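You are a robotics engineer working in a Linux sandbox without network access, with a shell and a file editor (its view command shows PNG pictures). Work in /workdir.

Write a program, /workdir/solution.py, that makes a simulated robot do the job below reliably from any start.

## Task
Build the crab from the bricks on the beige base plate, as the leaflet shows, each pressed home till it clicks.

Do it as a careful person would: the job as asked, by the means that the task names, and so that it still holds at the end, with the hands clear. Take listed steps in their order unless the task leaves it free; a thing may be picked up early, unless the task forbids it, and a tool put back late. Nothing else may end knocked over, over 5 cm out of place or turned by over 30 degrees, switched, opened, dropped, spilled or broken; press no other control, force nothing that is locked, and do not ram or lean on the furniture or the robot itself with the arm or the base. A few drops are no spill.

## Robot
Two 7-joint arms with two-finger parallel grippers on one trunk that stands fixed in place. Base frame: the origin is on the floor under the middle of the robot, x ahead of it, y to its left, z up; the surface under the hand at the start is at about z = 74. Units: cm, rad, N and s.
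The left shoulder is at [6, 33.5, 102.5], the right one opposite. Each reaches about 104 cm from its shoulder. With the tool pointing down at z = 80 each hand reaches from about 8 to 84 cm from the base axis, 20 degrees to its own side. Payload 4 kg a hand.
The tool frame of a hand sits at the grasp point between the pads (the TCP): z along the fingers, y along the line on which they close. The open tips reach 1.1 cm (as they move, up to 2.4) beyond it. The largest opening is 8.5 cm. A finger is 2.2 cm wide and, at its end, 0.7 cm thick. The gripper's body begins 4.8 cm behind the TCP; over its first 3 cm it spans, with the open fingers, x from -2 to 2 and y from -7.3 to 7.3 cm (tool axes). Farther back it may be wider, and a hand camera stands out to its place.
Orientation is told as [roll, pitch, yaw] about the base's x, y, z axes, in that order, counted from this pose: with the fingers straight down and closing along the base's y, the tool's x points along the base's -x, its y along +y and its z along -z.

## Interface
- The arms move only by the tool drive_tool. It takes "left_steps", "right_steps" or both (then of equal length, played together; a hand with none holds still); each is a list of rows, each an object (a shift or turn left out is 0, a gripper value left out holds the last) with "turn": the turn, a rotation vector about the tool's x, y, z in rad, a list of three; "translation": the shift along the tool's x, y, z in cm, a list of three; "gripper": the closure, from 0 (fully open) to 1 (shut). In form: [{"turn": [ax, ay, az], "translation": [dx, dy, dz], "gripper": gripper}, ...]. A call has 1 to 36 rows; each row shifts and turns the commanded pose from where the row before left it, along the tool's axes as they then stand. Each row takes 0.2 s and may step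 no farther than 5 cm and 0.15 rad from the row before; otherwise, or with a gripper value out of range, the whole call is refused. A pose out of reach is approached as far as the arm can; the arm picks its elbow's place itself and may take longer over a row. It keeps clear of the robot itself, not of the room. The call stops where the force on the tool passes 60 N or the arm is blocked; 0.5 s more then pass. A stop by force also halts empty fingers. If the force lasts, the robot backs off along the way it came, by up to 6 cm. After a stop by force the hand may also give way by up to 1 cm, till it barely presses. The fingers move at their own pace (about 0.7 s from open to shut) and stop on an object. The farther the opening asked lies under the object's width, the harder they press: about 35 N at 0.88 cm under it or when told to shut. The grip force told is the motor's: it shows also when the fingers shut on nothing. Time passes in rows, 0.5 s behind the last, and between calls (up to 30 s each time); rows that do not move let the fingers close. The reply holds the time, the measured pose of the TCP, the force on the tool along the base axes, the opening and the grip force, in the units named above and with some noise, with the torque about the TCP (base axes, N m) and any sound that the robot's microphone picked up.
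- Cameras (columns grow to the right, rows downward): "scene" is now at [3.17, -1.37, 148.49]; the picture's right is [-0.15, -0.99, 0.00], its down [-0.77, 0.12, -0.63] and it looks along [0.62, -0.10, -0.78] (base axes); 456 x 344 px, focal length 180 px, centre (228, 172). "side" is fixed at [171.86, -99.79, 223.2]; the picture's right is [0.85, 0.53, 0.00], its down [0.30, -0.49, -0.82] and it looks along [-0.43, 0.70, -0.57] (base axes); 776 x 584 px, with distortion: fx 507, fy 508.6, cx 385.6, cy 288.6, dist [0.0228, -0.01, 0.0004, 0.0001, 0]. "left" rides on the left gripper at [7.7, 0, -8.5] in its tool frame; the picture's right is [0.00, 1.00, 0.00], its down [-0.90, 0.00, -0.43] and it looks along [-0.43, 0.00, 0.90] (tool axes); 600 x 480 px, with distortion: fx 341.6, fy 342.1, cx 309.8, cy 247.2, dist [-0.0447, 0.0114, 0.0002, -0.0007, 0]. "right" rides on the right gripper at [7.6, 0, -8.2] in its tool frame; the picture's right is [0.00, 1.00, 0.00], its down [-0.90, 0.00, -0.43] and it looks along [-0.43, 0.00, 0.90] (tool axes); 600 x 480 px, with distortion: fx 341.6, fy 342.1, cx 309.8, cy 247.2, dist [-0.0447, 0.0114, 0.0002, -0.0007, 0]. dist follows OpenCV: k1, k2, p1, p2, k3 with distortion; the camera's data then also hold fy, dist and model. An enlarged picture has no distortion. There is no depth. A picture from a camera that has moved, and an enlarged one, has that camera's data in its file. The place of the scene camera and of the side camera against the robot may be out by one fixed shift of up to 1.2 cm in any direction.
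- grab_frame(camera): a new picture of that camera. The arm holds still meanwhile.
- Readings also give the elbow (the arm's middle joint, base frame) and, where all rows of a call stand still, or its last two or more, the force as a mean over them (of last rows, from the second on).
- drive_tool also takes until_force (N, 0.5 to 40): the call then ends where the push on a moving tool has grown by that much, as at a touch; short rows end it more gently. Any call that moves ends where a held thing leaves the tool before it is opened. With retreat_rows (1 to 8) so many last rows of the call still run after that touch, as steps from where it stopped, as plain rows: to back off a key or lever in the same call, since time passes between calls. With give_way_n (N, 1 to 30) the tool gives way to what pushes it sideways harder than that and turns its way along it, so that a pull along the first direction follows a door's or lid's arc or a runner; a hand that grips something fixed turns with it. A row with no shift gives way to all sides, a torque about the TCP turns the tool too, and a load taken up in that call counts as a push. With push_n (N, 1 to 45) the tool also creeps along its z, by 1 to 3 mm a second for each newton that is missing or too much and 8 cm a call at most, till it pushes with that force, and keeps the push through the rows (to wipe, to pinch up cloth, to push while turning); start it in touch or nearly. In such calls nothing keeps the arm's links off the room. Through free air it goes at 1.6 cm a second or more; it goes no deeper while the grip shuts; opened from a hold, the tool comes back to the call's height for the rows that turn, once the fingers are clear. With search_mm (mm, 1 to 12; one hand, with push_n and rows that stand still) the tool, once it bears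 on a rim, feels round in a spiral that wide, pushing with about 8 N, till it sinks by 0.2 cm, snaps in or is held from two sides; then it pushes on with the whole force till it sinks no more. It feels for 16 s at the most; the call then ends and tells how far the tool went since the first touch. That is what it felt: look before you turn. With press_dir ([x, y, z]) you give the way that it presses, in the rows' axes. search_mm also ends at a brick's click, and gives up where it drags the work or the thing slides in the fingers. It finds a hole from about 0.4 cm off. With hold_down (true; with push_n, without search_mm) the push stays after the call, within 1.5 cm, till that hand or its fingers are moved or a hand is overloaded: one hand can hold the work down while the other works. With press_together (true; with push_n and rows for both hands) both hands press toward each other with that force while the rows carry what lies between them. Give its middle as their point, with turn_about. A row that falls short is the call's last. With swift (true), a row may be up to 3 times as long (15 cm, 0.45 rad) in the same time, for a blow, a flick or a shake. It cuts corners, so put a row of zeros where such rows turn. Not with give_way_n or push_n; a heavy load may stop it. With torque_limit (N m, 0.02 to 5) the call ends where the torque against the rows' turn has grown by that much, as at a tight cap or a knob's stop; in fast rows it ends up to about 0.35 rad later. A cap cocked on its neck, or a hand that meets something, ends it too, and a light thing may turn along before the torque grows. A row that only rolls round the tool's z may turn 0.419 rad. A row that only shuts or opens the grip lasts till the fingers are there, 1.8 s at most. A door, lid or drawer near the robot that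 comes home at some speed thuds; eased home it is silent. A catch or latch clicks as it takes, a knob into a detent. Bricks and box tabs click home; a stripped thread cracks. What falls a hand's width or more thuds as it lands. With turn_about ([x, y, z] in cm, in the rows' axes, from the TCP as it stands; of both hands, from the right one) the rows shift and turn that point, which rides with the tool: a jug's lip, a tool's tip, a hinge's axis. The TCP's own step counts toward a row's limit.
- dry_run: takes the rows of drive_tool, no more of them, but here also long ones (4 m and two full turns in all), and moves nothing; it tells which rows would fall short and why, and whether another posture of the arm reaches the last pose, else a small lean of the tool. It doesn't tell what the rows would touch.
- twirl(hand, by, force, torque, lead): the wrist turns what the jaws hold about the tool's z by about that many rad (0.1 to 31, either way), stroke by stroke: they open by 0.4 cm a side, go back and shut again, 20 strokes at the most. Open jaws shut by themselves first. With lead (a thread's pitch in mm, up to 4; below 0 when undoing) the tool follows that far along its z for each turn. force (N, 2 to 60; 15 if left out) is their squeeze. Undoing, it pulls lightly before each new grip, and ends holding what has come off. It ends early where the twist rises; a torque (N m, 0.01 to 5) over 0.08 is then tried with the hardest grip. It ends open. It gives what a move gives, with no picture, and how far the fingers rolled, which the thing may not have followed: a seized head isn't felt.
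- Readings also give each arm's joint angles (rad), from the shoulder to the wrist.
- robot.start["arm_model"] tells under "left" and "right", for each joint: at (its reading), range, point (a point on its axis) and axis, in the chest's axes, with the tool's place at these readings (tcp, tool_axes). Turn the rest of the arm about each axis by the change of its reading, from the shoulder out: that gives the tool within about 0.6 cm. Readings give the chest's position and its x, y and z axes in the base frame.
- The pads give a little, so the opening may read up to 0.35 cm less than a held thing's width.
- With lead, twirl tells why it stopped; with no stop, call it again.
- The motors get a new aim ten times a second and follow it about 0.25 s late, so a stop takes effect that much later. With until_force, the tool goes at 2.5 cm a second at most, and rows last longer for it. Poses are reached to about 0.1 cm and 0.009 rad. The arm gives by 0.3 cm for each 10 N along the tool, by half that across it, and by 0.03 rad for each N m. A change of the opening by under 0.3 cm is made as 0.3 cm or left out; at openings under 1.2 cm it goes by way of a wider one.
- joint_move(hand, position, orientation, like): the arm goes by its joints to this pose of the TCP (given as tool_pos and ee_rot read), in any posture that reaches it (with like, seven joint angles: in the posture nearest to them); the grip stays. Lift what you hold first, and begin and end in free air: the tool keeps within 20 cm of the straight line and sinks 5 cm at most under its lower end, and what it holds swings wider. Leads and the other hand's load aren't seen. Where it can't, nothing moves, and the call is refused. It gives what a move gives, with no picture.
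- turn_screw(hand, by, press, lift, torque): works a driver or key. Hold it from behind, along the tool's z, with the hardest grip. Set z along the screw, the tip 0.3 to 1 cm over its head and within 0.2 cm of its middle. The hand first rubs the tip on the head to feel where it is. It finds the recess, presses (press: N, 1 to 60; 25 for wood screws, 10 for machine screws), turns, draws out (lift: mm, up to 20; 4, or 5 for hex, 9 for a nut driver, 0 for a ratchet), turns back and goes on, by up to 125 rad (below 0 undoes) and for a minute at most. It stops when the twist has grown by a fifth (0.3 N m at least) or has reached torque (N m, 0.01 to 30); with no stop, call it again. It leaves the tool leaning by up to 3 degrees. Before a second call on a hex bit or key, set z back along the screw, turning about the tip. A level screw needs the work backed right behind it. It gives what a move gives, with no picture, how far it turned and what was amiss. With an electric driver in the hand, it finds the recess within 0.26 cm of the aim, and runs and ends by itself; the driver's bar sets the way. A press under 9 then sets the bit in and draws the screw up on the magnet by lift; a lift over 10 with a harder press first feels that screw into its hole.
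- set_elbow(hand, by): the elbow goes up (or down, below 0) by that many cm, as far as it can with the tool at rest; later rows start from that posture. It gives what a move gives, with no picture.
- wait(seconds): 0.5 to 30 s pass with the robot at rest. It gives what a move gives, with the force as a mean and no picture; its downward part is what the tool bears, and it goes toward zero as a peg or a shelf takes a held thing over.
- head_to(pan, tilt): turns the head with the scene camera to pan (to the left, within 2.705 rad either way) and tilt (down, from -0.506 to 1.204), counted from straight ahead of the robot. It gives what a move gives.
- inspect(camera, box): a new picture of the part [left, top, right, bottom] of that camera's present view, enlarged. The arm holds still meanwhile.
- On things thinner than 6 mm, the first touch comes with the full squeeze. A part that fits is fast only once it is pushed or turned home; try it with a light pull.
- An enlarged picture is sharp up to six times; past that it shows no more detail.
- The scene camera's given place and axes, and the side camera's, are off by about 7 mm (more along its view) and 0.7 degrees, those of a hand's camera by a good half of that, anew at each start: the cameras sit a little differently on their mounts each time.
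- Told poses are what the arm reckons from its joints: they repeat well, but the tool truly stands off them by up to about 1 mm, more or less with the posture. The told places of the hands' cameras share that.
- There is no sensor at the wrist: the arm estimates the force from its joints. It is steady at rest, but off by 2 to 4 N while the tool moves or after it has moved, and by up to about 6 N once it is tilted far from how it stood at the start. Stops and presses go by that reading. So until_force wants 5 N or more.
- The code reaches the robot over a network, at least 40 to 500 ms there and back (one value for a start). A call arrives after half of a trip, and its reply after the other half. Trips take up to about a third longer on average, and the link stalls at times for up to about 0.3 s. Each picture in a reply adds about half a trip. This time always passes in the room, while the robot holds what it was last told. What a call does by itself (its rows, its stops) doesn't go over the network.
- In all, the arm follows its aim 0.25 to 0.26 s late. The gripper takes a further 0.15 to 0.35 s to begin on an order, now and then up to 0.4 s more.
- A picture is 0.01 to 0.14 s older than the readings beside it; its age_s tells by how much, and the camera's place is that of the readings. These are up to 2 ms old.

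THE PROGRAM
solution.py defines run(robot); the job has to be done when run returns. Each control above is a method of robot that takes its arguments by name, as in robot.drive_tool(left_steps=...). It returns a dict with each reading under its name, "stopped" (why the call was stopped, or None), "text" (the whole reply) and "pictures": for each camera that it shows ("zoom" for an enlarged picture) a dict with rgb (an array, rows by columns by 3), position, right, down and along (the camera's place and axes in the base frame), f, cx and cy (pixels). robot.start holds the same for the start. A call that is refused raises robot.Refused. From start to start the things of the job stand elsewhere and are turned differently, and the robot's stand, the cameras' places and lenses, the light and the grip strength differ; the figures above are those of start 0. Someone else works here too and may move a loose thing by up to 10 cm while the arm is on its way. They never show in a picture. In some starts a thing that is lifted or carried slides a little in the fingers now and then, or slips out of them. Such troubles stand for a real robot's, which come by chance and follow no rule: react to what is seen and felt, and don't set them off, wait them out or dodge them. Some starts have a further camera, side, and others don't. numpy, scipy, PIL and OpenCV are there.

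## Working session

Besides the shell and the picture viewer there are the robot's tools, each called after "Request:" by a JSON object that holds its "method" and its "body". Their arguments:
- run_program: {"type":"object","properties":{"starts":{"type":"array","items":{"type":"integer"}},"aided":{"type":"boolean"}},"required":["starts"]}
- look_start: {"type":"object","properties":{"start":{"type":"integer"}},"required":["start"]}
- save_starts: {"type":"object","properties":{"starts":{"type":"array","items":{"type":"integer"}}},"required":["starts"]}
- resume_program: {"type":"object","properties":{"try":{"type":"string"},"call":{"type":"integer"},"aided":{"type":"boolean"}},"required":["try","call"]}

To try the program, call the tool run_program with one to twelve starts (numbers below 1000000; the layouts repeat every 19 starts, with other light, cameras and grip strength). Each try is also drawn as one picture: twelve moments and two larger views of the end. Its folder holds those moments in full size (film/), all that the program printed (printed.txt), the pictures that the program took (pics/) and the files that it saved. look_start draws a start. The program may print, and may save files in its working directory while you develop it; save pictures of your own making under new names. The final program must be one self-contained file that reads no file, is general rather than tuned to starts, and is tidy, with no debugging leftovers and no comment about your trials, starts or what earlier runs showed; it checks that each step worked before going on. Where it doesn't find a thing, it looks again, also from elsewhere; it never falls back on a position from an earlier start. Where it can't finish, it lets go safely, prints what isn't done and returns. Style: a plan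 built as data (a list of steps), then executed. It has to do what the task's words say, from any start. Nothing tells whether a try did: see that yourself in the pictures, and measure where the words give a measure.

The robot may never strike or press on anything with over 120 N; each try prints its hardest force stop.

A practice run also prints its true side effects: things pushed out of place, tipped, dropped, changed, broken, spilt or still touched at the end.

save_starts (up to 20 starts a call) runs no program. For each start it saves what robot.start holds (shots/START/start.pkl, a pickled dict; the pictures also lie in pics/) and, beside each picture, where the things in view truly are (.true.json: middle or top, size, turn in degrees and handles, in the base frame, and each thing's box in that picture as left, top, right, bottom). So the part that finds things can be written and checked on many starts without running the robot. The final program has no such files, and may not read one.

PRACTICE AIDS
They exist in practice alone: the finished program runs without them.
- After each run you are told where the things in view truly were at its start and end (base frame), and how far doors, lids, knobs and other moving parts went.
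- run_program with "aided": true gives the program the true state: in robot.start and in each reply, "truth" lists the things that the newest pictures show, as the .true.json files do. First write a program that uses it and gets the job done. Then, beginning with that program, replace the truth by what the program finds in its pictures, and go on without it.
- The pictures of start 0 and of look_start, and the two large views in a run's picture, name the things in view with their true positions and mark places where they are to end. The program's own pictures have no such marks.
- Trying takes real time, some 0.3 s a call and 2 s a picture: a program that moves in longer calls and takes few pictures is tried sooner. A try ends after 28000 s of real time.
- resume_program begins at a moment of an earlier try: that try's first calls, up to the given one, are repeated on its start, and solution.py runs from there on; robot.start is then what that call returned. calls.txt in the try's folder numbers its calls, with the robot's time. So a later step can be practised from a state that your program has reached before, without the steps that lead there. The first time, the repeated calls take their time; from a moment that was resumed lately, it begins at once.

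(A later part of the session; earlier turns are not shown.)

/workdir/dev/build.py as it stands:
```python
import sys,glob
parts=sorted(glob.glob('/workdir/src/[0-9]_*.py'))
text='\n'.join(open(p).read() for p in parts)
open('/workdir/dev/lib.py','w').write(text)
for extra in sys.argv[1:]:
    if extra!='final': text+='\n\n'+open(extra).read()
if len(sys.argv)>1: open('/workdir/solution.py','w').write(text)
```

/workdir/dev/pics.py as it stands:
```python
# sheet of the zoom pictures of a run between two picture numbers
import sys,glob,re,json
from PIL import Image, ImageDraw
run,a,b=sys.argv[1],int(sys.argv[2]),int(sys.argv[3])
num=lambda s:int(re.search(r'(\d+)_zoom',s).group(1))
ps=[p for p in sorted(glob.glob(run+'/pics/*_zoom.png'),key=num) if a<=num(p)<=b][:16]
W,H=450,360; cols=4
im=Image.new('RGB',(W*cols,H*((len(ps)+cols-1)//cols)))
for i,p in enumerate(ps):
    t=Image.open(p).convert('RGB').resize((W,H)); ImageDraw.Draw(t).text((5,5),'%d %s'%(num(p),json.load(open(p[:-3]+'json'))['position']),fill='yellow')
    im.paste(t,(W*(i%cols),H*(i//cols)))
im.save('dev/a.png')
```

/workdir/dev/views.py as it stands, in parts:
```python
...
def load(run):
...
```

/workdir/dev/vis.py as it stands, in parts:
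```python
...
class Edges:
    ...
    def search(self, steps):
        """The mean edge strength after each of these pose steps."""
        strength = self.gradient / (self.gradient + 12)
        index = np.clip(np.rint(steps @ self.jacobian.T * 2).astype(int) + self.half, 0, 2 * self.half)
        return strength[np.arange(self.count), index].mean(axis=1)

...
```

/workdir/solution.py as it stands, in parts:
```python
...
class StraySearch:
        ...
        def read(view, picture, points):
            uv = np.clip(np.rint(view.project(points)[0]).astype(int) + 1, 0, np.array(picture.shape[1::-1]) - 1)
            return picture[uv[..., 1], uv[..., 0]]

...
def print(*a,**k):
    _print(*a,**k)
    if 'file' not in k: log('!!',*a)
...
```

View /workdir/dev/a.png

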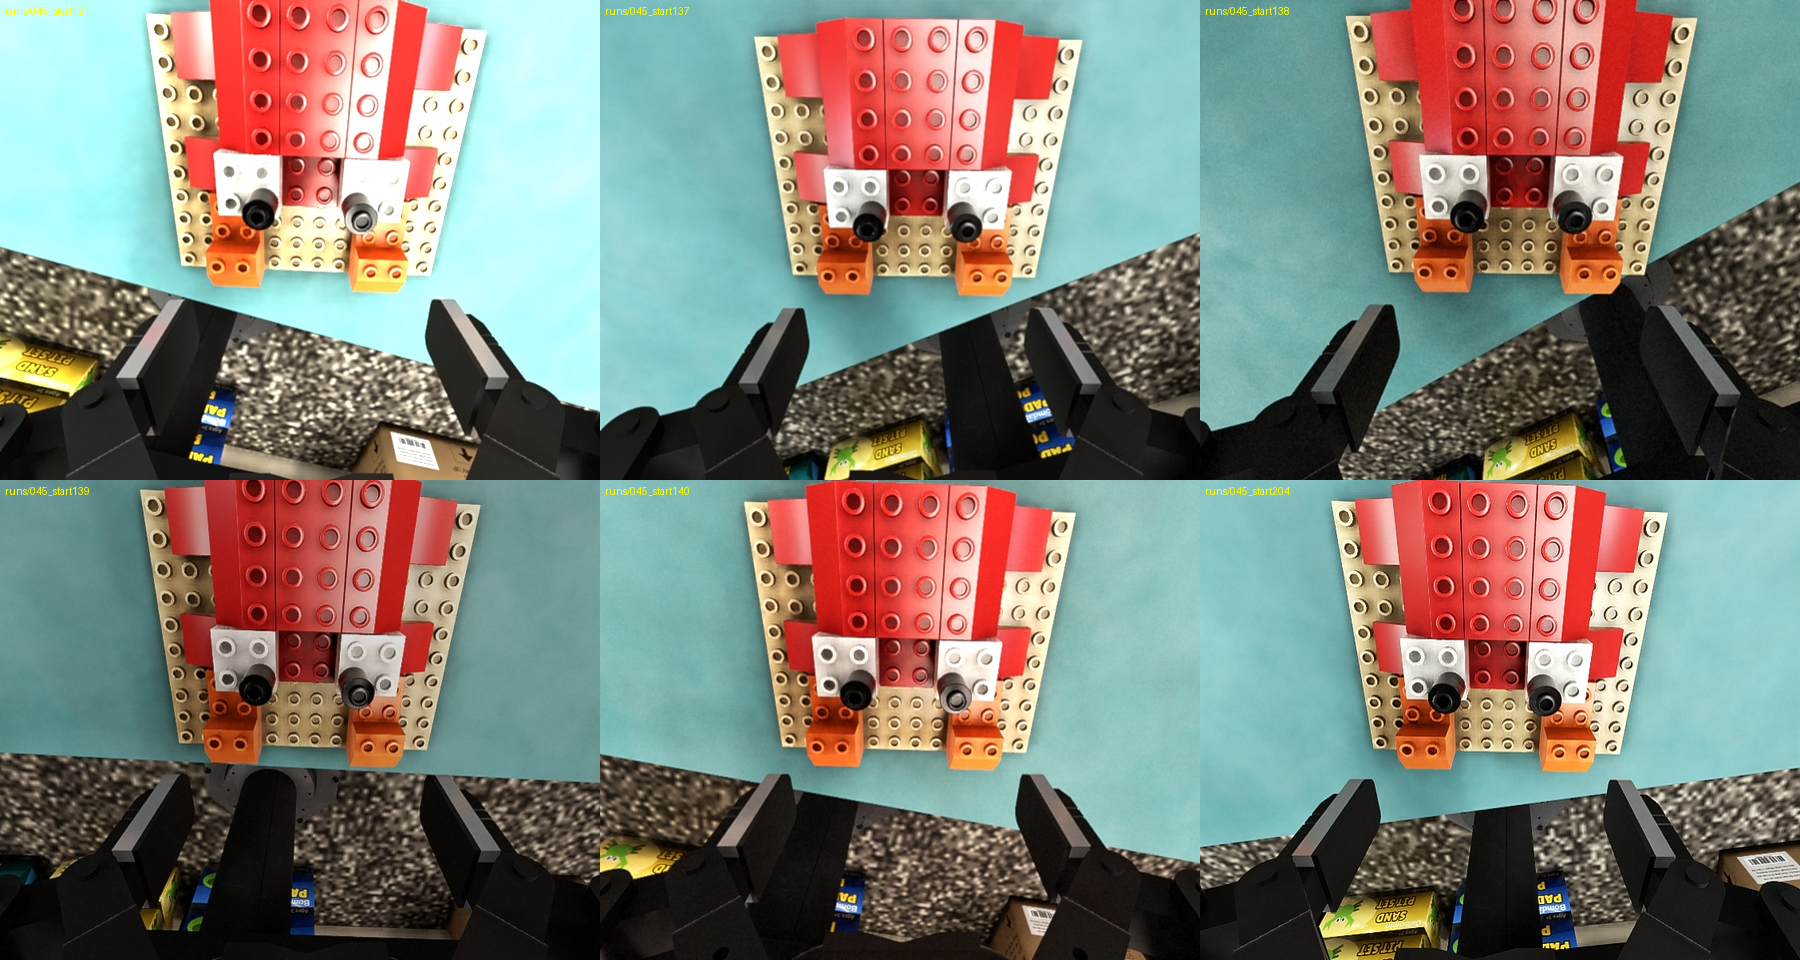

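```bash
cd /workdir && grep -n "pop" runs/045_start121/log.txt | cut -c1-200; n=$(grep pop runs/045_start121/log.txt | sed 's/ *\.\([0-9]*\).*/\1/'); dev/S $((n-10)) $((n+12)) runs/045_start121; for r in runs/045_*; do grep -A7 "> tune" $r/log.txt | grep "force on" | awk '{printf "%s ", $7}'; echo; done
```

```text
1269:    .716 1322 r 3 [60.23, -9.69, 85.72] [-0.005, -0.005, -2.857] F [-0.2, 0.0, -1.6] w 2.48 0.1  heard: pop
.706 1306 r 2 [60.47 -9.81 84.49] [-.005 -.005 -2.847] F [-.7 2.1 -.4] w 1.57 21.0
> touch_down step12[18] #706 1794s
 fit black round (60.45 -9.80 81.47 y16.8 t.5) d [0. -0. -0. 0. -0. -0.] o.89 e21
 fit black round (60.43 -9.81 81.41 y16.8 t.8) d [-.026 -.009 -.07 .005 -.016 -0. ] o.88 e21
 fit beige base plate (61.81 -11.93 74.05 y-73.3 t.1) d [-.007 -.004 -.022 -0. -.001 -0. ] o.72 e989
.708 1308 r 5 [60.4 -9.83 83.51] [-.003 -.005 -2.847] F [-1.4 -.4 -.9] w 1.57 21.6 touch heard: click
< touch_down (60.42 -9.83 83.49 y16.7 t.3)
> find_studs step12[18] (60.42 -9.83 83.49 y16.7 t.3) #708 1798s
.709 1313 r 24 [60.27 -9.68 83.49] [-.002 -.007 -2.854] F [-2.3 2.8 3.6] w 1.57 21.6
 fit black round (60.28 -9.72 80.47 y16.5 t.5) d [.001 0. -0. 0. -0. -0. ] o.85 e19
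 fit black round (60.26 -9.73 80.40 y16.5 t.7) d [-.023 -.006 -.07 .005 -.019 -0. ] o.85 e21
 fit beige base plate (61.70 -11.79 74.04 y-73.4 t.1) d [-.103 .134 -.007 -0. .001 -.003] o.72 e951
< find_studs True
.711 1315 r 4 [60.28 -9.69 83.45] [-.005 -.009 -2.852] F [-1.5 2.2 6.5] w 1.57 21.0
.712 1316 r 4 [60.26 -9.7 83.27] [-.002 -.005 -2.852] F [-.4 2.2 20.0] w 1.57 20.7
.713 1318 r 4 [60.26 -9.7 83.22] [-.007 -.007 -2.852] F [1.6 3.5 26.0] w 1.57 20.6
.714 1319 r 3 [60.26 -9.72 83.18] [-.01 -.005 -2.852] F [1.4 4.0 29.6] w 1.57 20.7
.715 1320 r 2 [60.22 -9.74 83.22] [-.009 -.009 -2.857] F [-1.7 .8 2.5] w 1.57 20.3
> stand_back step12[18] #715 1836s
.716 1322 r 3 [60.23 -9.69 85.72] [-.005 -.005 -2.857] F [-.2 .0 -1.6] w 2.48 .1 heard: pop
.717 1323 r 4 [60.26 -9.66 88.22] [-.005 -.005 -2.857] F [-.7 .7 .3] w 6.08 .1
 fit beige base plate (61.66 -11.73 74.04 y-73.6 t.1) d [-.043 .065 -.001 0. .001 -.003] o.71 e1214
 fit beige base plate (61.66 -11.73 74.04 y-73.6 t.1) d [0. -0. -0. 0. 0. -0.] o.71 e1216
 fit black round (60.21 -9.68 80.43 y16.4 t.5) d [-.015 -.026 -.017 -.007 -.008 0. ] o.85 e54
< stand_back [-.021 -.021 -.017 -.009 -.006 -0. ]
> press step12[18] [0. 0. 2.34] 54 #718 1841s
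.719 1326 r 3 [60.23 -9.67 86.57] [-.005 -.005 -2.857] F [-1.5 .1 .4] w .0 17.4
.720 1328 r 6 [60.23 -9.68 85.12] [-.005 -.005 -2.857] F [-2.0 1.0 3.0] w .0 17.1 touch heard: click
.721 1329 r 4 [60.19 -9.69 85.1] [-.005 .004 -2.857] F [.5 1.6 9.4] w .0 11.0
.722 1331 r 4 [60.21 -9.68 85.09] [-.002 -.005 -2.857] F [.2 1.4 19.4] w .0 11.2
.723 1332 r 4 [60.19 -9.68 85.08] [-.004 .0 -2.857] F [3.0 2.2 26.4] w .0 10.8
.724 1334 r 4 [60.21 -9.67 85.07] [-.002 -.008 -2.857] F [-1.0 -1.1 33.2] w .0 11.7
.725 1335 r 4 [60.18 -9.66 85.07] [-.004 .002 -2.857] F [-.2 .7 46.1] w .0 11.2
.726 1336 r 4 [60.18 -9.66 85.06] [-.004 -.004 -2.857] F [-.3 .1 54.8] w .0 11.1
.727 1338 r 3 [60.18 -9.65 85.12] [.0 -.004 -2.857] F [-2.4 -.7 3.5] w .0 11.2
< press -.02
> stand_back step12[18] #727 1867s
.728 1339 r 2 [60.24 -9.64 87.41] [.0 -.004 -2.857] F [-3.2 .4 -1.2] w .0 17.3
76.47] 76.47] 76.42] 76.42] 
76.49] 76.48] 76.44] 76.44] 
76.43] 76.42] 76.4] 76.42] 
76.45] 76.43] 76.46] 76.46] 
76.4] 76.41] 76.46] 76.47] 
76.45] 76.45] 76.49] 76.5] 
```

```bash
cd /workdir && sed -n 1085,1140p runs/045_start139/log.txt | sed 's/the force on the tool change/touch/; s/ brick//; s/, / /g; s/  */ /g' | cut -c1-150
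```

```text
 saw #609 1 of 4 
 .610 1360 r 4 [72.16 -47.68 79.19] [0.003 -0.011 2.703] F [0.4 2.7 1.1] w 4.48 0.1 
 .611 1362 r 6 [72.44 -47.61 77.04] [0.0 -0.002 2.712] F [0.5 2.5 0.6] w 4.48 0.0 
 .612 1364 r 1 [72.44 -47.61 77.09] [0.0 0.002 2.712] F [-0.9 0.1 0.8] w 3.16 19.3 
> lower_to_seat step11[16] #612 1850s
 .613 1368 r 16 [58.58 -4.83 85.03] [-0.002 -0.007 -3.117] F [0.8 0.9 -0.5] w 3.16 19.7 
 fit white 2x2 (58.59 -4.76 82.09 y1.3 t0.8) d [ 0.151 -0.059 0.02 -0. 0.003 -0.001] o0.78 e74
 fit white 2x2 (58.63 -4.76 82.14 y1.3 t0.9) d [ 0.185 -0.06 0.073 -0. 0.005 -0.001] o0.81 e77
 fit white 2x2 (58.61 -4.57 82.12 y1.3 t0.9) d [ 0.176 -0.004 0.056 -0. 0.004 0. ] o0.59 e25
 fit white 2x2 (58.63 -4.76 82.14 y1.3 t0.9) d [ 0.183 0.079 0.075 -0.001 0.005 -0.001] o0.81 e77
 fit beige base plate (58.68 -8.04 74.09 y-88.4 t0.1) d [ 0.022 -0.023 0.005 0.001 -0. -0.001] o0.74 e1025
 fit beige base plate (58.68 -8.04 74.09 y-88.4 t0.1) d [-0. -0. 0. 0. 0. -0.] o0.74 e1030
 .615 1372 r 6 [58.25 -4.8 82.55] [0.0 0.002 -3.117] F [-0.2 2.6 -0.7] w 3.16 19.7 
> touch_down step11[16] #615 1858s
 fit white 2x2 (58.28 -4.74 79.64 y1.3 t0.3) d [ 0.003 -0. 0.004 0. 0. -0. ] o0.78 e66
 fit white 2x2 (58.31 -4.74 79.70 y1.3 t0.4) d [ 0.036 -0.001 0.058 -0. 0.003 -0. ] o0.82 e68
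 fit beige base plate (58.67 -8.03 74.08 y-88.4 t0.1) d [-0.009 0.018 -0.006 0. -0. 0. ] o0.72 e903
 .617 1375 r 5 [58.42 -4.79 81.89] [0.0 0.002 -3.117] F [-1.2 1.7 1.0] w 3.16 18.9 touch
< touch_down (58.44 -4.78 81.53 y1.7 t0.3)
> find_studs step11[16] (58.44 -4.78 81.53 y1.7 t0.3) #617 1862s
 .618 1381 r 24 [58.56 -4.68 81.9] [-0.002 0.012 -3.108] F [2.9 1.0 6.5] w 3.16 20.1 
 fit white 2x2 (58.60 -4.61 78.93 y1.8 t0.4) d [ 0. 0.002 0.005 -0. 0. -0. ] o0.80 e62
 fit white 2x2 (58.63 -4.61 78.98 y1.8 t0.2) d [ 0.028 0.001 0.058 -0. 0.005 -0. ] o0.82 e65
 fit beige base plate (58.75 -8.04 74.08 y-88.5 t0.1) d [ 0.074 -0.012 -0.008 0. 0. -0.001] o0.73 e865
< find_studs True
 .620 1383 r 4 [58.51 -4.67 81.87] [0.002 0.017 -3.107] F [3.9 2.5 12.3] w 3.16 20.2 
 .621 1385 r 4 [58.51 -4.69 81.62] [-0.005 0.014 -3.107] F [2.0 4.7 19.7] w 3.16 19.5 
 .622 1387 r 4 [58.42 -4.71 81.12] [0.0 0.007 -3.107] F [2.9 4.1 23.4] w 3.16 19.6 
 .623 1388 r 2 [58.49 -4.64 81.11] [0.0 0.01 -3.107] F [-0.4 1.3 3.6] w 3.16 19.9 
> stand_back step11[16] #623 1887s
 .624 1390 r 3 [58.52 -4.67 83.61] [-0.005 0.019 -3.108] F [0.9 3.2 1.6] w 4.07 0.0 
 .625 1392 r 4 [58.43 -4.7 86.0] [-0.005 0.019 -3.106] F [0.5 3.2 1.1] w 6.01 0.0 
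 fit beige base plate (58.71 -8.45 74.07 y-88.0 t0.1) d [-0.035 -0.164 -0.011 0.001 0. -0.012] o0.73 e1275
 fit beige base plate (58.71 -8.45 74.07 y-88.0 t0.1) d [-0. -0. -0. -0. -0. 0.] o0.73 e1274
 fit white 2x2 (58.60 -4.96 78.95 y2.3 t0.4) d [-0.005 0.304 0.386 -0.007 0.004 0.004] o0.88 e96
< stand_back [ 0.005 0.305 0.386 -0.007 0.004 0.004]
!! trying again as the white 2x2 did not go home
== state 626 built 16
> recover step11[16] #626 1893s
 .627 1396 r 9 [58.51 -5.29 89.05] [-0.009 0.003 2.077] F [-0.7 1.7 0.7] w 8.48 0.1 
 saw #628 1 of 3 plate (58.72 -8.44 74.10 y-88.0 t0.1)
 .629 1402 r 17 [58.56 -5.29 89.04] [0.002 0.007 -2.108] F [-0.7 4.4 0.9] w 8.48 0.1 
 saw #630 1 of 3 plate (58.70 -8.45 74.08 y-88.0 t0.1)
 .631 1407 r 17 [58.56 -5.31 89.14] [0.0 -0.009 -0.007] F [-0.5 1.7 1.2] w 8.48 0.2 
 saw #632 1 of 3 plate (58.71 -8.48 74.08 y-87.9 t0.1)
 stray white 2x2(58.62 -4.95 78.97 y2.3 t0.2) [ 0. -0. 1.]
> grip_in_place step11[16] white 2x2(58.62 -4.95 78.97 y2.3 t0.2) #632 1918s
< grip_in_place grip(58.62 -4.95 81.95 y-177.7 t0.0)w3.16
 .633 1419 r 2 [58.5 -4.94 90.96] [0.0 -0.007 0.042] F [0.7 2.4 -0.1] w 5.47 0.1 
 .635 1422 r 4 [58.51 -4.94 84.21] [-0.002 -0.007 0.042] F [0.0 2.3 1.4] w 4.48 0.1 
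 .636 1424 r 6 [58.63 -5.0 81.93] [0.0 0.004 0.042] F [-0.3 1.9 0.4] w 4.48 0.0 
 .637 1426 r 1 [58.65 -4.98 81.99] [0.0 0.002 0.042] F [-0.4 2.0 0.6] w 3.16 20.1 
> touch_down step11[16] #638 1934s
 fit white 2x2 (58.61 -4.96 78.99 y2.4 t0.2) d [ 0.001 0. -0.001 -0. -0. 0. ] o0.79 e78
 fit white 2x2 (58.63 -4.96 78.97 y2.4 t0.3) d [ 0.013 -0. -0.015 -0.001 -0.001 0.001] o0.79 e77
 fit beige base plate (58.71 -8.47 74.08 y-87.9 t0.1) d [ 0.006 0.012 -0.001 -0. 0. 0. ] o0.68 e1047
```

```bash
cd /workdir && cp -r src dev/src_045 && python dev/build.py final && python -m py_compile solution.py && wc -l solution.py && awk 'length>120' solution.py; grep -n -i "open(\|pickle\|truth\|debug\|log(\|TODO\|start [0-9]\|run 0" solution.py; python -m pyflakes solution.py 2>&1 | head; python - <<'E'
import ast,re
src=open('solution.py').read(); t=ast.parse(src)
names=set()
for n in ast.walk(t):
    if isinstance(n,(ast.FunctionDef,ast.ClassDef)): names.add(n.name)
    if isinstance(n,ast.Name) and isinstance(n.ctx,ast.Store): names.add(n.id)
print([n for n in names if len(re.findall(r'\b%s\b'%n,src))<2])
E
cp solution.py dev/sol_046.py; rm -rf runs/04[12]*/pics; df -h . | tail -1
```

```text
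1913 solution.py
python3.13: No module named pyflakes
['run']
/dev/vda        252G  3.7G   78G   5% /
```

Request:
{"method": "run_program", "body": {"starts": [312,313,314,315,316,317]}}

```text
start 312: the program ran to its end; ended at 1398 s after 772 calls; force stops 1, the hardest at 60 N; side effects: none; picture: runs/046_start312/film.png
truly, at the start (base frame, cm): beige base plate middle [70.4, -8.6, 74.5], turned -119.0 degrees; white two-by-four brick middle [71.6, 28.1, 75.2], turned 103.0 degrees; white two-by-four brick middle [69.1, 11.1, 75.2], turned -83.0 degrees; red two-by-three sloped brick middle [57.1, -43.9, 75.2], turned -60.0 degrees; red two-by-three sloped brick middle [76.5, 19.9, 75.2], turned -97.0 degrees; red two-by-three sloped brick middle [81.4, -27.5, 75.2], turned 100.0 degrees; red two-by-three sloped brick middle [78.7, -47.3, 75.2], turned -110.0 degrees; orange two-by-four brick middle [78.1, 10.4, 75.2], turned -95.0 degrees; orange two-by-four brick middle [54.1, 8.1, 75.2], turned 96.0 degrees; orange two-by-two sloped brick middle [57.3, -34.0, 75.2], turned 48.0 degrees; orange two-by-two sloped brick middle [71.3, 18.5, 75.2], turned -90.0 degrees; red two-by-six brick middle [71.3, -31.4, 75.2], turned -74.0 degrees; red two-by-six brick middle [64.7, -27.2, 75.2], turned -91.0 degrees; red two-by-six brick middle [64.0, 14.5, 75.2], turned -90.0 degrees; red two-by-four brick middle [84.2, 19.9, 75.2], turned 87.0 degrees; red two-by-four sloped brick middle [64.1, 29.0, 75.2], turned 10.0 degrees
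truly, at the end (base frame, cm): beige base plate middle [60.8, -9.9, 74.5], turned -119.0 degrees; white two-by-four brick middle [66.4, -13.0, 75.8], turned 61.0 degrees; white two-by-four brick middle [60.8, -9.9, 75.8], turned 61.0 degrees; red two-by-three sloped brick middle [69.1, -8.1, 75.8], turned 61.0 degrees; red two-by-three sloped brick middle [58.1, -14.8, 75.8], turned -119.0 degrees; red two-by-three sloped brick middle [63.7, -17.9, 75.8], turned -119.0 degrees; red two-by-three sloped brick middle [63.5, -5.0, 75.8], turned 61.0 degrees; orange two-by-four brick middle [54.3, -11.8, 75.8], turned -29.0 degrees; orange two-by-four brick middle [58.9, -3.4, 75.8], turned 151.0 degrees; orange two-by-two sloped brick middle [57.5, -2.6, 77.7], turned 151.0 degrees; orange two-by-two sloped brick middle [52.9, -11.0, 77.7], turned 151.0 degrees; red two-by-six brick middle [63.6, -11.4, 77.7], turned -29.0 degrees; red two-by-six brick middle [65.1, -8.6, 77.7], turned -29.0 degrees; red two-by-six brick middle [62.1, -14.2, 77.7], turned -29.0 degrees; red two-by-four brick middle [65.0, -12.2, 79.6], turned 151.0 degrees; red two-by-four sloped brick middle [63.5, -15.0, 79.6], turned -119.0 degrees

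start 313: the program ran to its end; ended at 1453 s after 790 calls; force stops 0; side effects: none; picture: runs/046_start313/film.png
truly, at the start (base frame, cm): beige base plate middle [68.4, -9.1, 74.5], turned -78.0 degrees; white two-by-four brick middle [71.1, 30.3, 75.2], turned 60.0 degrees; white two-by-four brick middle [71.1, 8.3, 75.2], turned -81.0 degrees; red two-by-three sloped brick middle [69.3, -53.9, 75.2], turned -82.0 degrees; red two-by-three sloped brick middle [76.8, 20.2, 75.2], turned -96.0 degrees; red two-by-three sloped brick middle [82.0, -32.2, 75.2], turned 75.0 degrees; red two-by-three sloped brick middle [64.3, -42.8, 75.2], turned -100.0 degrees; orange two-by-four brick middle [77.6, 9.1, 75.2], turned -88.0 degrees; orange two-by-four brick middle [54.2, 5.3, 75.2], turned 108.0 degrees; orange two-by-two sloped brick middle [54.3, -23.4, 75.2], turned 120.0 degrees; orange two-by-two sloped brick middle [71.1, 16.7, 75.2], turned -84.0 degrees; red two-by-six brick middle [71.1, -27.2, 75.2], turned -92.0 degrees; red two-by-six brick middle [63.8, -33.5, 75.2], turned -91.0 degrees; red two-by-six brick middle [63.7, 15.5, 75.2], turned -87.0 degrees; red two-by-four brick middle [83.8, 28.5, 75.2], turned 112.0 degrees; red two-by-four sloped brick middle [64.5, 26.0, 75.2], turned 8.0 degrees
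truly, at the end (base frame, cm): beige base plate middle [61.5, -9.4, 74.5], turned -77.0 degrees; white two-by-four brick middle [67.8, -8.0, 75.8], turned 103.0 degrees; white two-by-four brick middle [61.5, -9.4, 75.8], turned -77.0 degrees; red two-by-three sloped brick middle [60.3, -3.9, 75.8], turned 103.0 degrees; red two-by-three sloped brick middle [62.8, -14.9, 75.8], turned -77.0 degrees; red two-by-three sloped brick middle [69.0, -13.4, 75.8], turned -77.0 degrees; red two-by-three sloped brick middle [66.5, -2.5, 75.8], turned 103.0 degrees; orange two-by-four brick middle [58.0, -15.2, 75.8], turned 13.0 degrees; orange two-by-four brick middle [55.8, -5.8, 75.8], turned 13.0 degrees; orange two-by-two sloped brick middle [54.2, -6.2, 77.7], turned -167.0 degrees; orange two-by-two sloped brick middle [56.4, -15.5, 77.7], turned -167.0 degrees; red two-by-six brick middle [64.7, -8.7, 77.7], turned 13.0 degrees; red two-by-six brick middle [65.4, -11.8, 77.7], turned 13.0 degrees; red two-by-six brick middle [63.9, -5.6, 77.7], turned -167.0 degrees; red two-by-four brick middle [66.2, -8.3, 79.7], turned -167.0 degrees; red two-by-four sloped brick middle [66.9, -11.4, 79.7], turned -77.0 degrees

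start 314: the program ran to its end; ended at 944 s after 403 calls; force stops 0; side effects: none; picture: runs/046_start314/film.png
truly, at the start (base frame, cm): beige base plate middle [70.2, -12.4, 74.5], turned -54.0 degrees; white two-by-four brick middle [84.7, 17.4, 75.2], turned 60.0 degrees; white two-by-four brick middle [64.5, 7.2, 75.2], turned -80.0 degrees; red two-by-three sloped brick middle [56.1, -50.6, 75.2], turned -107.0 degrees; red two-by-three sloped brick middle [71.7, 12.3, 75.2], turned -85.0 degrees; red two-by-three sloped brick middle [81.2, -32.5, 75.2], turned 112.0 degrees; red two-by-three sloped brick middle [66.0, -42.9, 75.2], turned -99.0 degrees; orange two-by-four brick middle [79.5, 7.0, 75.2], turned -74.0 degrees; orange two-by-four brick middle [59.0, 12.0, 75.2], turned 94.0 degrees; orange two-by-two sloped brick middle [54.5, -19.5, 75.2], turned 102.0 degrees; orange two-by-two sloped brick middle [75.1, 18.9, 75.2], turned -71.0 degrees; red two-by-six brick middle [70.3, -33.2, 75.2], turned -84.0 degrees; red two-by-six brick middle [64.7, -32.6, 75.2], turned -86.0 degrees; red two-by-six brick middle [52.1, 7.3, 75.2], turned -81.0 degrees; red two-by-four brick middle [87.6, 27.2, 75.2], turned 70.0 degrees; red two-by-four sloped brick middle [65.5, 15.3, 75.2], turned -2.0 degrees
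truly, at the end (base frame, cm): beige base plate middle [60.5, -15.7, 74.5], turned -60.0 degrees; white two-by-four brick middle [84.7, 17.4, 75.2], turned 60.0 degrees; white two-by-four brick middle [60.4, -15.7, 75.8], turned -60.0 degrees; red two-by-three sloped brick middle [57.7, -10.9, 75.8], turned 120.0 degrees; red two-by-three sloped brick middle [66.1, -42.9, 75.2], turned -90.0 degrees; red two-by-three sloped brick middle [81.2, -32.5, 75.2], turned 112.0 degrees; red two-by-three sloped brick middle [63.2, -7.7, 75.8], turned 120.0 degrees; orange two-by-four brick middle [79.5, 7.0, 75.2], turned -74.0 degrees; orange two-by-four brick middle [59.0, 12.0, 75.2], turned 94.0 degrees; orange two-by-two sloped brick middle [58.2, -30.0, 75.2], turned 30.0 degrees; orange two-by-two sloped brick middle [75.1, 18.9, 75.2], turned -71.0 degrees; red two-by-six brick middle [70.3, -33.2, 75.2], turned -84.0 degrees; red two-by-six brick middle [64.7, -32.6, 75.2], turned -86.0 degrees; red two-by-six brick middle [66.8, -14.0, 75.8], turned -60.0 degrees; red two-by-four brick middle [87.6, 27.2, 75.2], turned 70.0 degrees; red two-by-four sloped brick middle [65.5, 15.3, 75.2], turned -2.0 degrees
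trying again, as the red 2x3 sloped brick met something over its seat
trying again, as the red 2x3 sloped brick met something over its seat
trying again, as the red 2x3 sloped brick met something over its seat
trying again, as the red 2x3 sloped brick met something over its seat
trying again, as the red 2x3 sloped brick met something over its seat
trying again, as the red 2x3 sloped brick met something over its seat
trying again, as the red 2x3 sloped brick met something over its seat
trying again, as the red 2x3 sloped brick met something over its seat
trying again, as the red 2x3 sloped brick met something over its seat
trying again, as the red 2x3 sloped brick met something over its seat
trying again, as the red 2x3 sloped brick met something over its seat
trying again, as the red 2x3 sloped brick met something over its seat
giving up, as the same step failed 12 times
not done: the red 2x3 sloped brick of step 4
not done: the red 2x3 sloped brick of step 4
not done: the orange 2x4 brick of step 5
not done: the orange 2x4 brick of step 5
not done: the orange 2x2 sloped brick of step 6
not done: the orange 2x2 sloped brick of step 6
not done: the red 2x6 brick of step 7
not done: the red 2x6 brick of step 8
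not done: the red 2x6 brick of step 8
not done: the red 2x4 brick of step 9
not done: the red 2x4 sloped brick of step 10
not done: the red 2x4 sloped brick of step 10
not done: the white 2x2 brick of step 11
not done: the white 2x2 brick of step 11
not done: the black round brick of step 12
not done: the black round brick of step 12

start 315: the program ran to its end; ended at 1570 s after 763 calls; force stops 0; side effects: none; picture: runs/046_start315/film.png
truly, at the start (base frame, cm): beige base plate middle [73.7, -9.5, 74.5], turned -93.0 degrees; white two-by-four brick middle [71.2, 28.6, 75.2], turned 95.0 degrees; white two-by-four brick middle [71.9, 12.0, 75.2], turned -105.0 degrees; red two-by-three sloped brick middle [58.7, -50.9, 75.2], turned -114.0 degrees; red two-by-three sloped brick middle [79.0, 14.8, 75.2], turned -78.0 degrees; red two-by-three sloped brick middle [79.6, -28.0, 75.2], turned 111.0 degrees; red two-by-three sloped brick middle [64.8, -46.2, 75.2], turned -93.0 degrees; orange two-by-four brick middle [82.4, 6.6, 75.2], turned -54.0 degrees; orange two-by-four brick middle [52.7, -1.3, 75.2], turned 106.0 degrees; orange two-by-two sloped brick middle [59.2, -27.8, 75.2], turned 97.0 degrees; orange two-by-two sloped brick middle [73.1, 20.7, 75.2], turned -77.0 degrees; red two-by-six brick middle [71.3, -28.7, 75.2], turned -103.0 degrees; red two-by-six brick middle [65.0, -33.3, 75.2], turned -90.0 degrees; red two-by-six brick middle [64.7, 11.2, 75.2], turned -98.0 degrees; red two-by-four brick middle [85.5, 19.9, 75.2], turned 75.0 degrees; red two-by-four sloped brick middle [65.0, 24.3, 75.2], turned 15.0 degrees
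truly, at the end (base frame, cm): beige base plate middle [59.7, -7.3, 74.5], turned -108.0 degrees; white two-by-four brick middle [59.7, -7.3, 75.8], turned 72.0 degrees; white two-by-four brick middle [65.8, -9.3, 75.8], turned -108.0 degrees; red two-by-three sloped brick middle [61.5, -2.0, 75.8], turned 72.0 degrees; red two-by-three sloped brick middle [58.0, -12.6, 75.8], turned -108.0 degrees; red two-by-three sloped brick middle [64.1, -14.6, 75.8], turned -108.0 degrees; red two-by-three sloped brick middle [67.5, -3.9, 75.8], turned 72.0 degrees; orange two-by-four brick middle [53.7, -10.4, 75.8], turned -18.0 degrees; orange two-by-four brick middle [56.6, -1.3, 75.8], turned 162.0 degrees; orange two-by-two sloped brick middle [55.1, -0.8, 77.7], turned 162.0 degrees; orange two-by-two sloped brick middle [52.2, -9.9, 77.7], turned 162.0 degrees; red two-by-six brick middle [62.8, -8.3, 77.7], turned -18.0 degrees; red two-by-six brick middle [63.8, -5.2, 77.7], turned -18.0 degrees; red two-by-six brick middle [61.8, -11.3, 77.7], turned 162.0 degrees; red two-by-four brick middle [64.3, -8.8, 79.7], turned -18.0 degrees; red two-by-four sloped brick middle [63.3, -11.8, 79.7], turned -108.0 degrees

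start 316: the program ran to its end; ended at 1447 s after 798 calls; force stops 0; side effects: none; picture: runs/046_start316/film.png
truly, at the start (base frame, cm): beige base plate middle [69.8, -8.3, 74.5], turned -105.0 degrees; white two-by-four brick middle [71.2, 25.7, 75.2], turned 83.0 degrees; white two-by-four brick middle [71.8, 10.2, 75.2], turned -92.0 degrees; red two-by-three sloped brick middle [54.8, -51.1, 75.2], turned -123.0 degrees; red two-by-three sloped brick middle [79.3, 19.7, 75.2], turned -97.0 degrees; red two-by-three sloped brick middle [78.9, -29.5, 75.2], turned 87.0 degrees; red two-by-three sloped brick middle [63.7, -48.4, 75.2], turned -105.0 degrees; orange two-by-four brick middle [81.3, 9.3, 75.2], turned -66.0 degrees; orange two-by-four brick middle [56.4, 8.8, 75.2], turned 95.0 degrees; orange two-by-two sloped brick middle [57.6, -24.3, 75.2], turned 98.0 degrees; orange two-by-two sloped brick middle [70.6, 16.8, 75.2], turned -86.0 degrees; red two-by-six brick middle [70.9, -33.8, 75.2], turned -96.0 degrees; red two-by-six brick middle [64.5, -34.1, 75.2], turned -86.0 degrees; red two-by-six brick middle [65.0, 16.5, 75.2], turned -99.0 degrees; red two-by-four brick middle [82.6, 28.6, 75.2], turned 76.0 degrees; red two-by-four sloped brick middle [63.0, 30.8, 75.2], turned 4.0 degrees
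truly, at the end (base frame, cm): beige base plate middle [57.6, -7.8, 74.5], turned -108.0 degrees; white two-by-four brick middle [63.7, -9.8, 75.8], turned 72.0 degrees; white two-by-four brick middle [57.6, -7.9, 75.8], turned -108.0 degrees; red two-by-three sloped brick middle [59.3, -2.5, 75.8], turned 72.0 degrees; red two-by-three sloped brick middle [55.8, -13.2, 75.8], turned -108.0 degrees; red two-by-three sloped brick middle [61.9, -15.2, 75.8], turned -108.0 degrees; red two-by-three sloped brick middle [65.4, -4.5, 75.8], turned 72.0 degrees; orange two-by-four brick middle [51.5, -10.9, 75.8], turned -18.0 degrees; orange two-by-four brick middle [54.5, -1.8, 75.8], turned 162.0 degrees; orange two-by-two sloped brick middle [53.0, -1.3, 77.7], turned 162.0 degrees; orange two-by-two sloped brick middle [50.0, -10.4, 77.7], turned 162.0 degrees; red two-by-six brick middle [59.6, -11.9, 77.7], turned -18.0 degrees; red two-by-six brick middle [60.6, -8.8, 77.7], turned -18.0 degrees; red two-by-six brick middle [61.6, -5.8, 77.7], turned 162.0 degrees; red two-by-four brick middle [62.1, -9.3, 79.6], turned -18.0 degrees; red two-by-four sloped brick middle [61.1, -12.4, 79.6], turned -108.0 degrees
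trying again, as the red 2x6 brick slipped out of the fingers

start 317: the program ran to its end; ended at 1577 s after 753 calls; force stops 0; side effects: none; picture: runs/046_start317/film.png
truly, at the start (base frame, cm): beige base plate middle [68.7, -10.2, 74.5], turned -101.0 degrees; white two-by-four brick middle [71.1, 26.0, 75.2], turned 65.0 degrees; white two-by-four brick middle [71.7, 11.1, 75.2], turned -91.0 degrees; red two-by-three sloped brick middle [53.5, -43.0, 75.2], turned -77.0 degrees; red two-by-three sloped brick middle [78.2, 13.9, 75.2], turned -82.0 degrees; red two-by-three sloped brick middle [66.6, -30.1, 75.2], turned 79.0 degrees; red two-by-three sloped brick middle [64.5, -39.9, 75.2], turned -100.0 degrees; orange two-by-four brick middle [78.1, 6.1, 75.2], turned -104.0 degrees; orange two-by-four brick middle [54.0, 6.2, 75.2], turned 111.0 degrees; orange two-by-two sloped brick middle [60.7, -27.9, 75.2], turned 76.0 degrees; orange two-by-two sloped brick middle [61.2, 6.8, 75.2], turned -96.0 degrees; red two-by-six brick middle [72.2, -31.4, 75.2], turned -94.0 degrees; red two-by-six brick middle [54.7, -20.9, 75.2], turned -99.0 degrees; red two-by-six brick middle [66.3, 15.9, 75.2], turned -86.0 degrees; red two-by-four brick middle [86.4, 23.5, 75.2], turned 94.0 degrees; red two-by-four sloped brick middle [63.5, 25.7, 75.2], turned 3.0 degrees
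truly, at the end (base frame, cm): beige base plate middle [61.7, -11.6, 74.5], turned -97.0 degrees; white two-by-four brick middle [68.1, -12.4, 75.8], turned 83.0 degrees; white two-by-four brick middle [61.7, -11.6, 75.8], turned 83.0 degrees; red two-by-three sloped brick middle [67.4, -18.0, 75.8], turned -97.0 degrees; red two-by-three sloped brick middle [61.0, -17.2, 75.8], turned -97.0 degrees; red two-by-three sloped brick middle [68.7, -6.9, 75.8], turned 83.0 degrees; red two-by-three sloped brick middle [62.4, -6.1, 75.8], turned 83.0 degrees; orange two-by-four brick middle [56.3, -15.8, 75.8], turned 173.0 degrees; orange two-by-four brick middle [57.5, -6.3, 75.8], turned 173.0 degrees; orange two-by-two sloped brick middle [54.8, -15.6, 77.7], turned 173.0 degrees; orange two-by-two sloped brick middle [55.9, -6.1, 77.7], turned 173.0 degrees; red two-by-six brick middle [64.9, -12.0, 77.7], turned -7.0 degrees; red two-by-six brick middle [65.3, -8.9, 77.7], turned -7.0 degrees; red two-by-six brick middle [64.5, -15.2, 77.7], turned -7.0 degrees; red two-by-four brick middle [66.5, -12.2, 79.7], turned 173.0 degrees; red two-by-four sloped brick middle [66.1, -15.4, 79.7], turned -97.0 degrees
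```

```bash
cd /workdir; python - <<'E'
import glob,re,json
run='runs/046_start314'
num=lambda s:int(re.search(r'(\d+)_zoom',s).group(1))
ps=sorted(glob.glob(run+'/pics/*_zoom.png'),key=num)
print([(num(p),[round(x) for x in json.load(open(p[:-3]+'json'))['position']]) for p in ps[:36]])
E
python dev/pics.py runs/046_start314 34 125
```

```text
[(6, [48, -19, 106]), (10, [48, 19, 106]), (18, [61, 17, 98]), (21, [67, 15, 98]), (24, [66, 22, 98]), (34, [62, -13, 98]), (37, [68, -11, 98]), (40, [67, -18, 98]), (43, [47, -31, 114]), (45, [48, -19, 106]), (48, [63, -26, 105]), (50, [60, -9, 104]), (54, [47, 31, 115]), (57, [48, 19, 106]), (59, [63, 26, 105]), (62, [60, 9, 104]), (65, [53, -12, 94]), (75, [73, -9, 96]), (82, [67, -9, 96]), (84, [50, 16, 94]), (90, [63, -2, 88]), (93, [63, -2, 87]), (96, [63, -2, 86]), (105, [63, -2, 91]), (118, [63, -2, 93]), (121, [63, 14, 94]), (130, [57, 11, 94]), (135, [58, -6, 90]), (137, [58, -6, 87]), (141, [58, -6, 86]), (148, [58, -6, 91]), (159, [58, -6, 93]), (161, [67, -35, 94]), (167, [69, -11, 90]), (169, [69, -10, 87]), (173, [69, -11, 86])]
```

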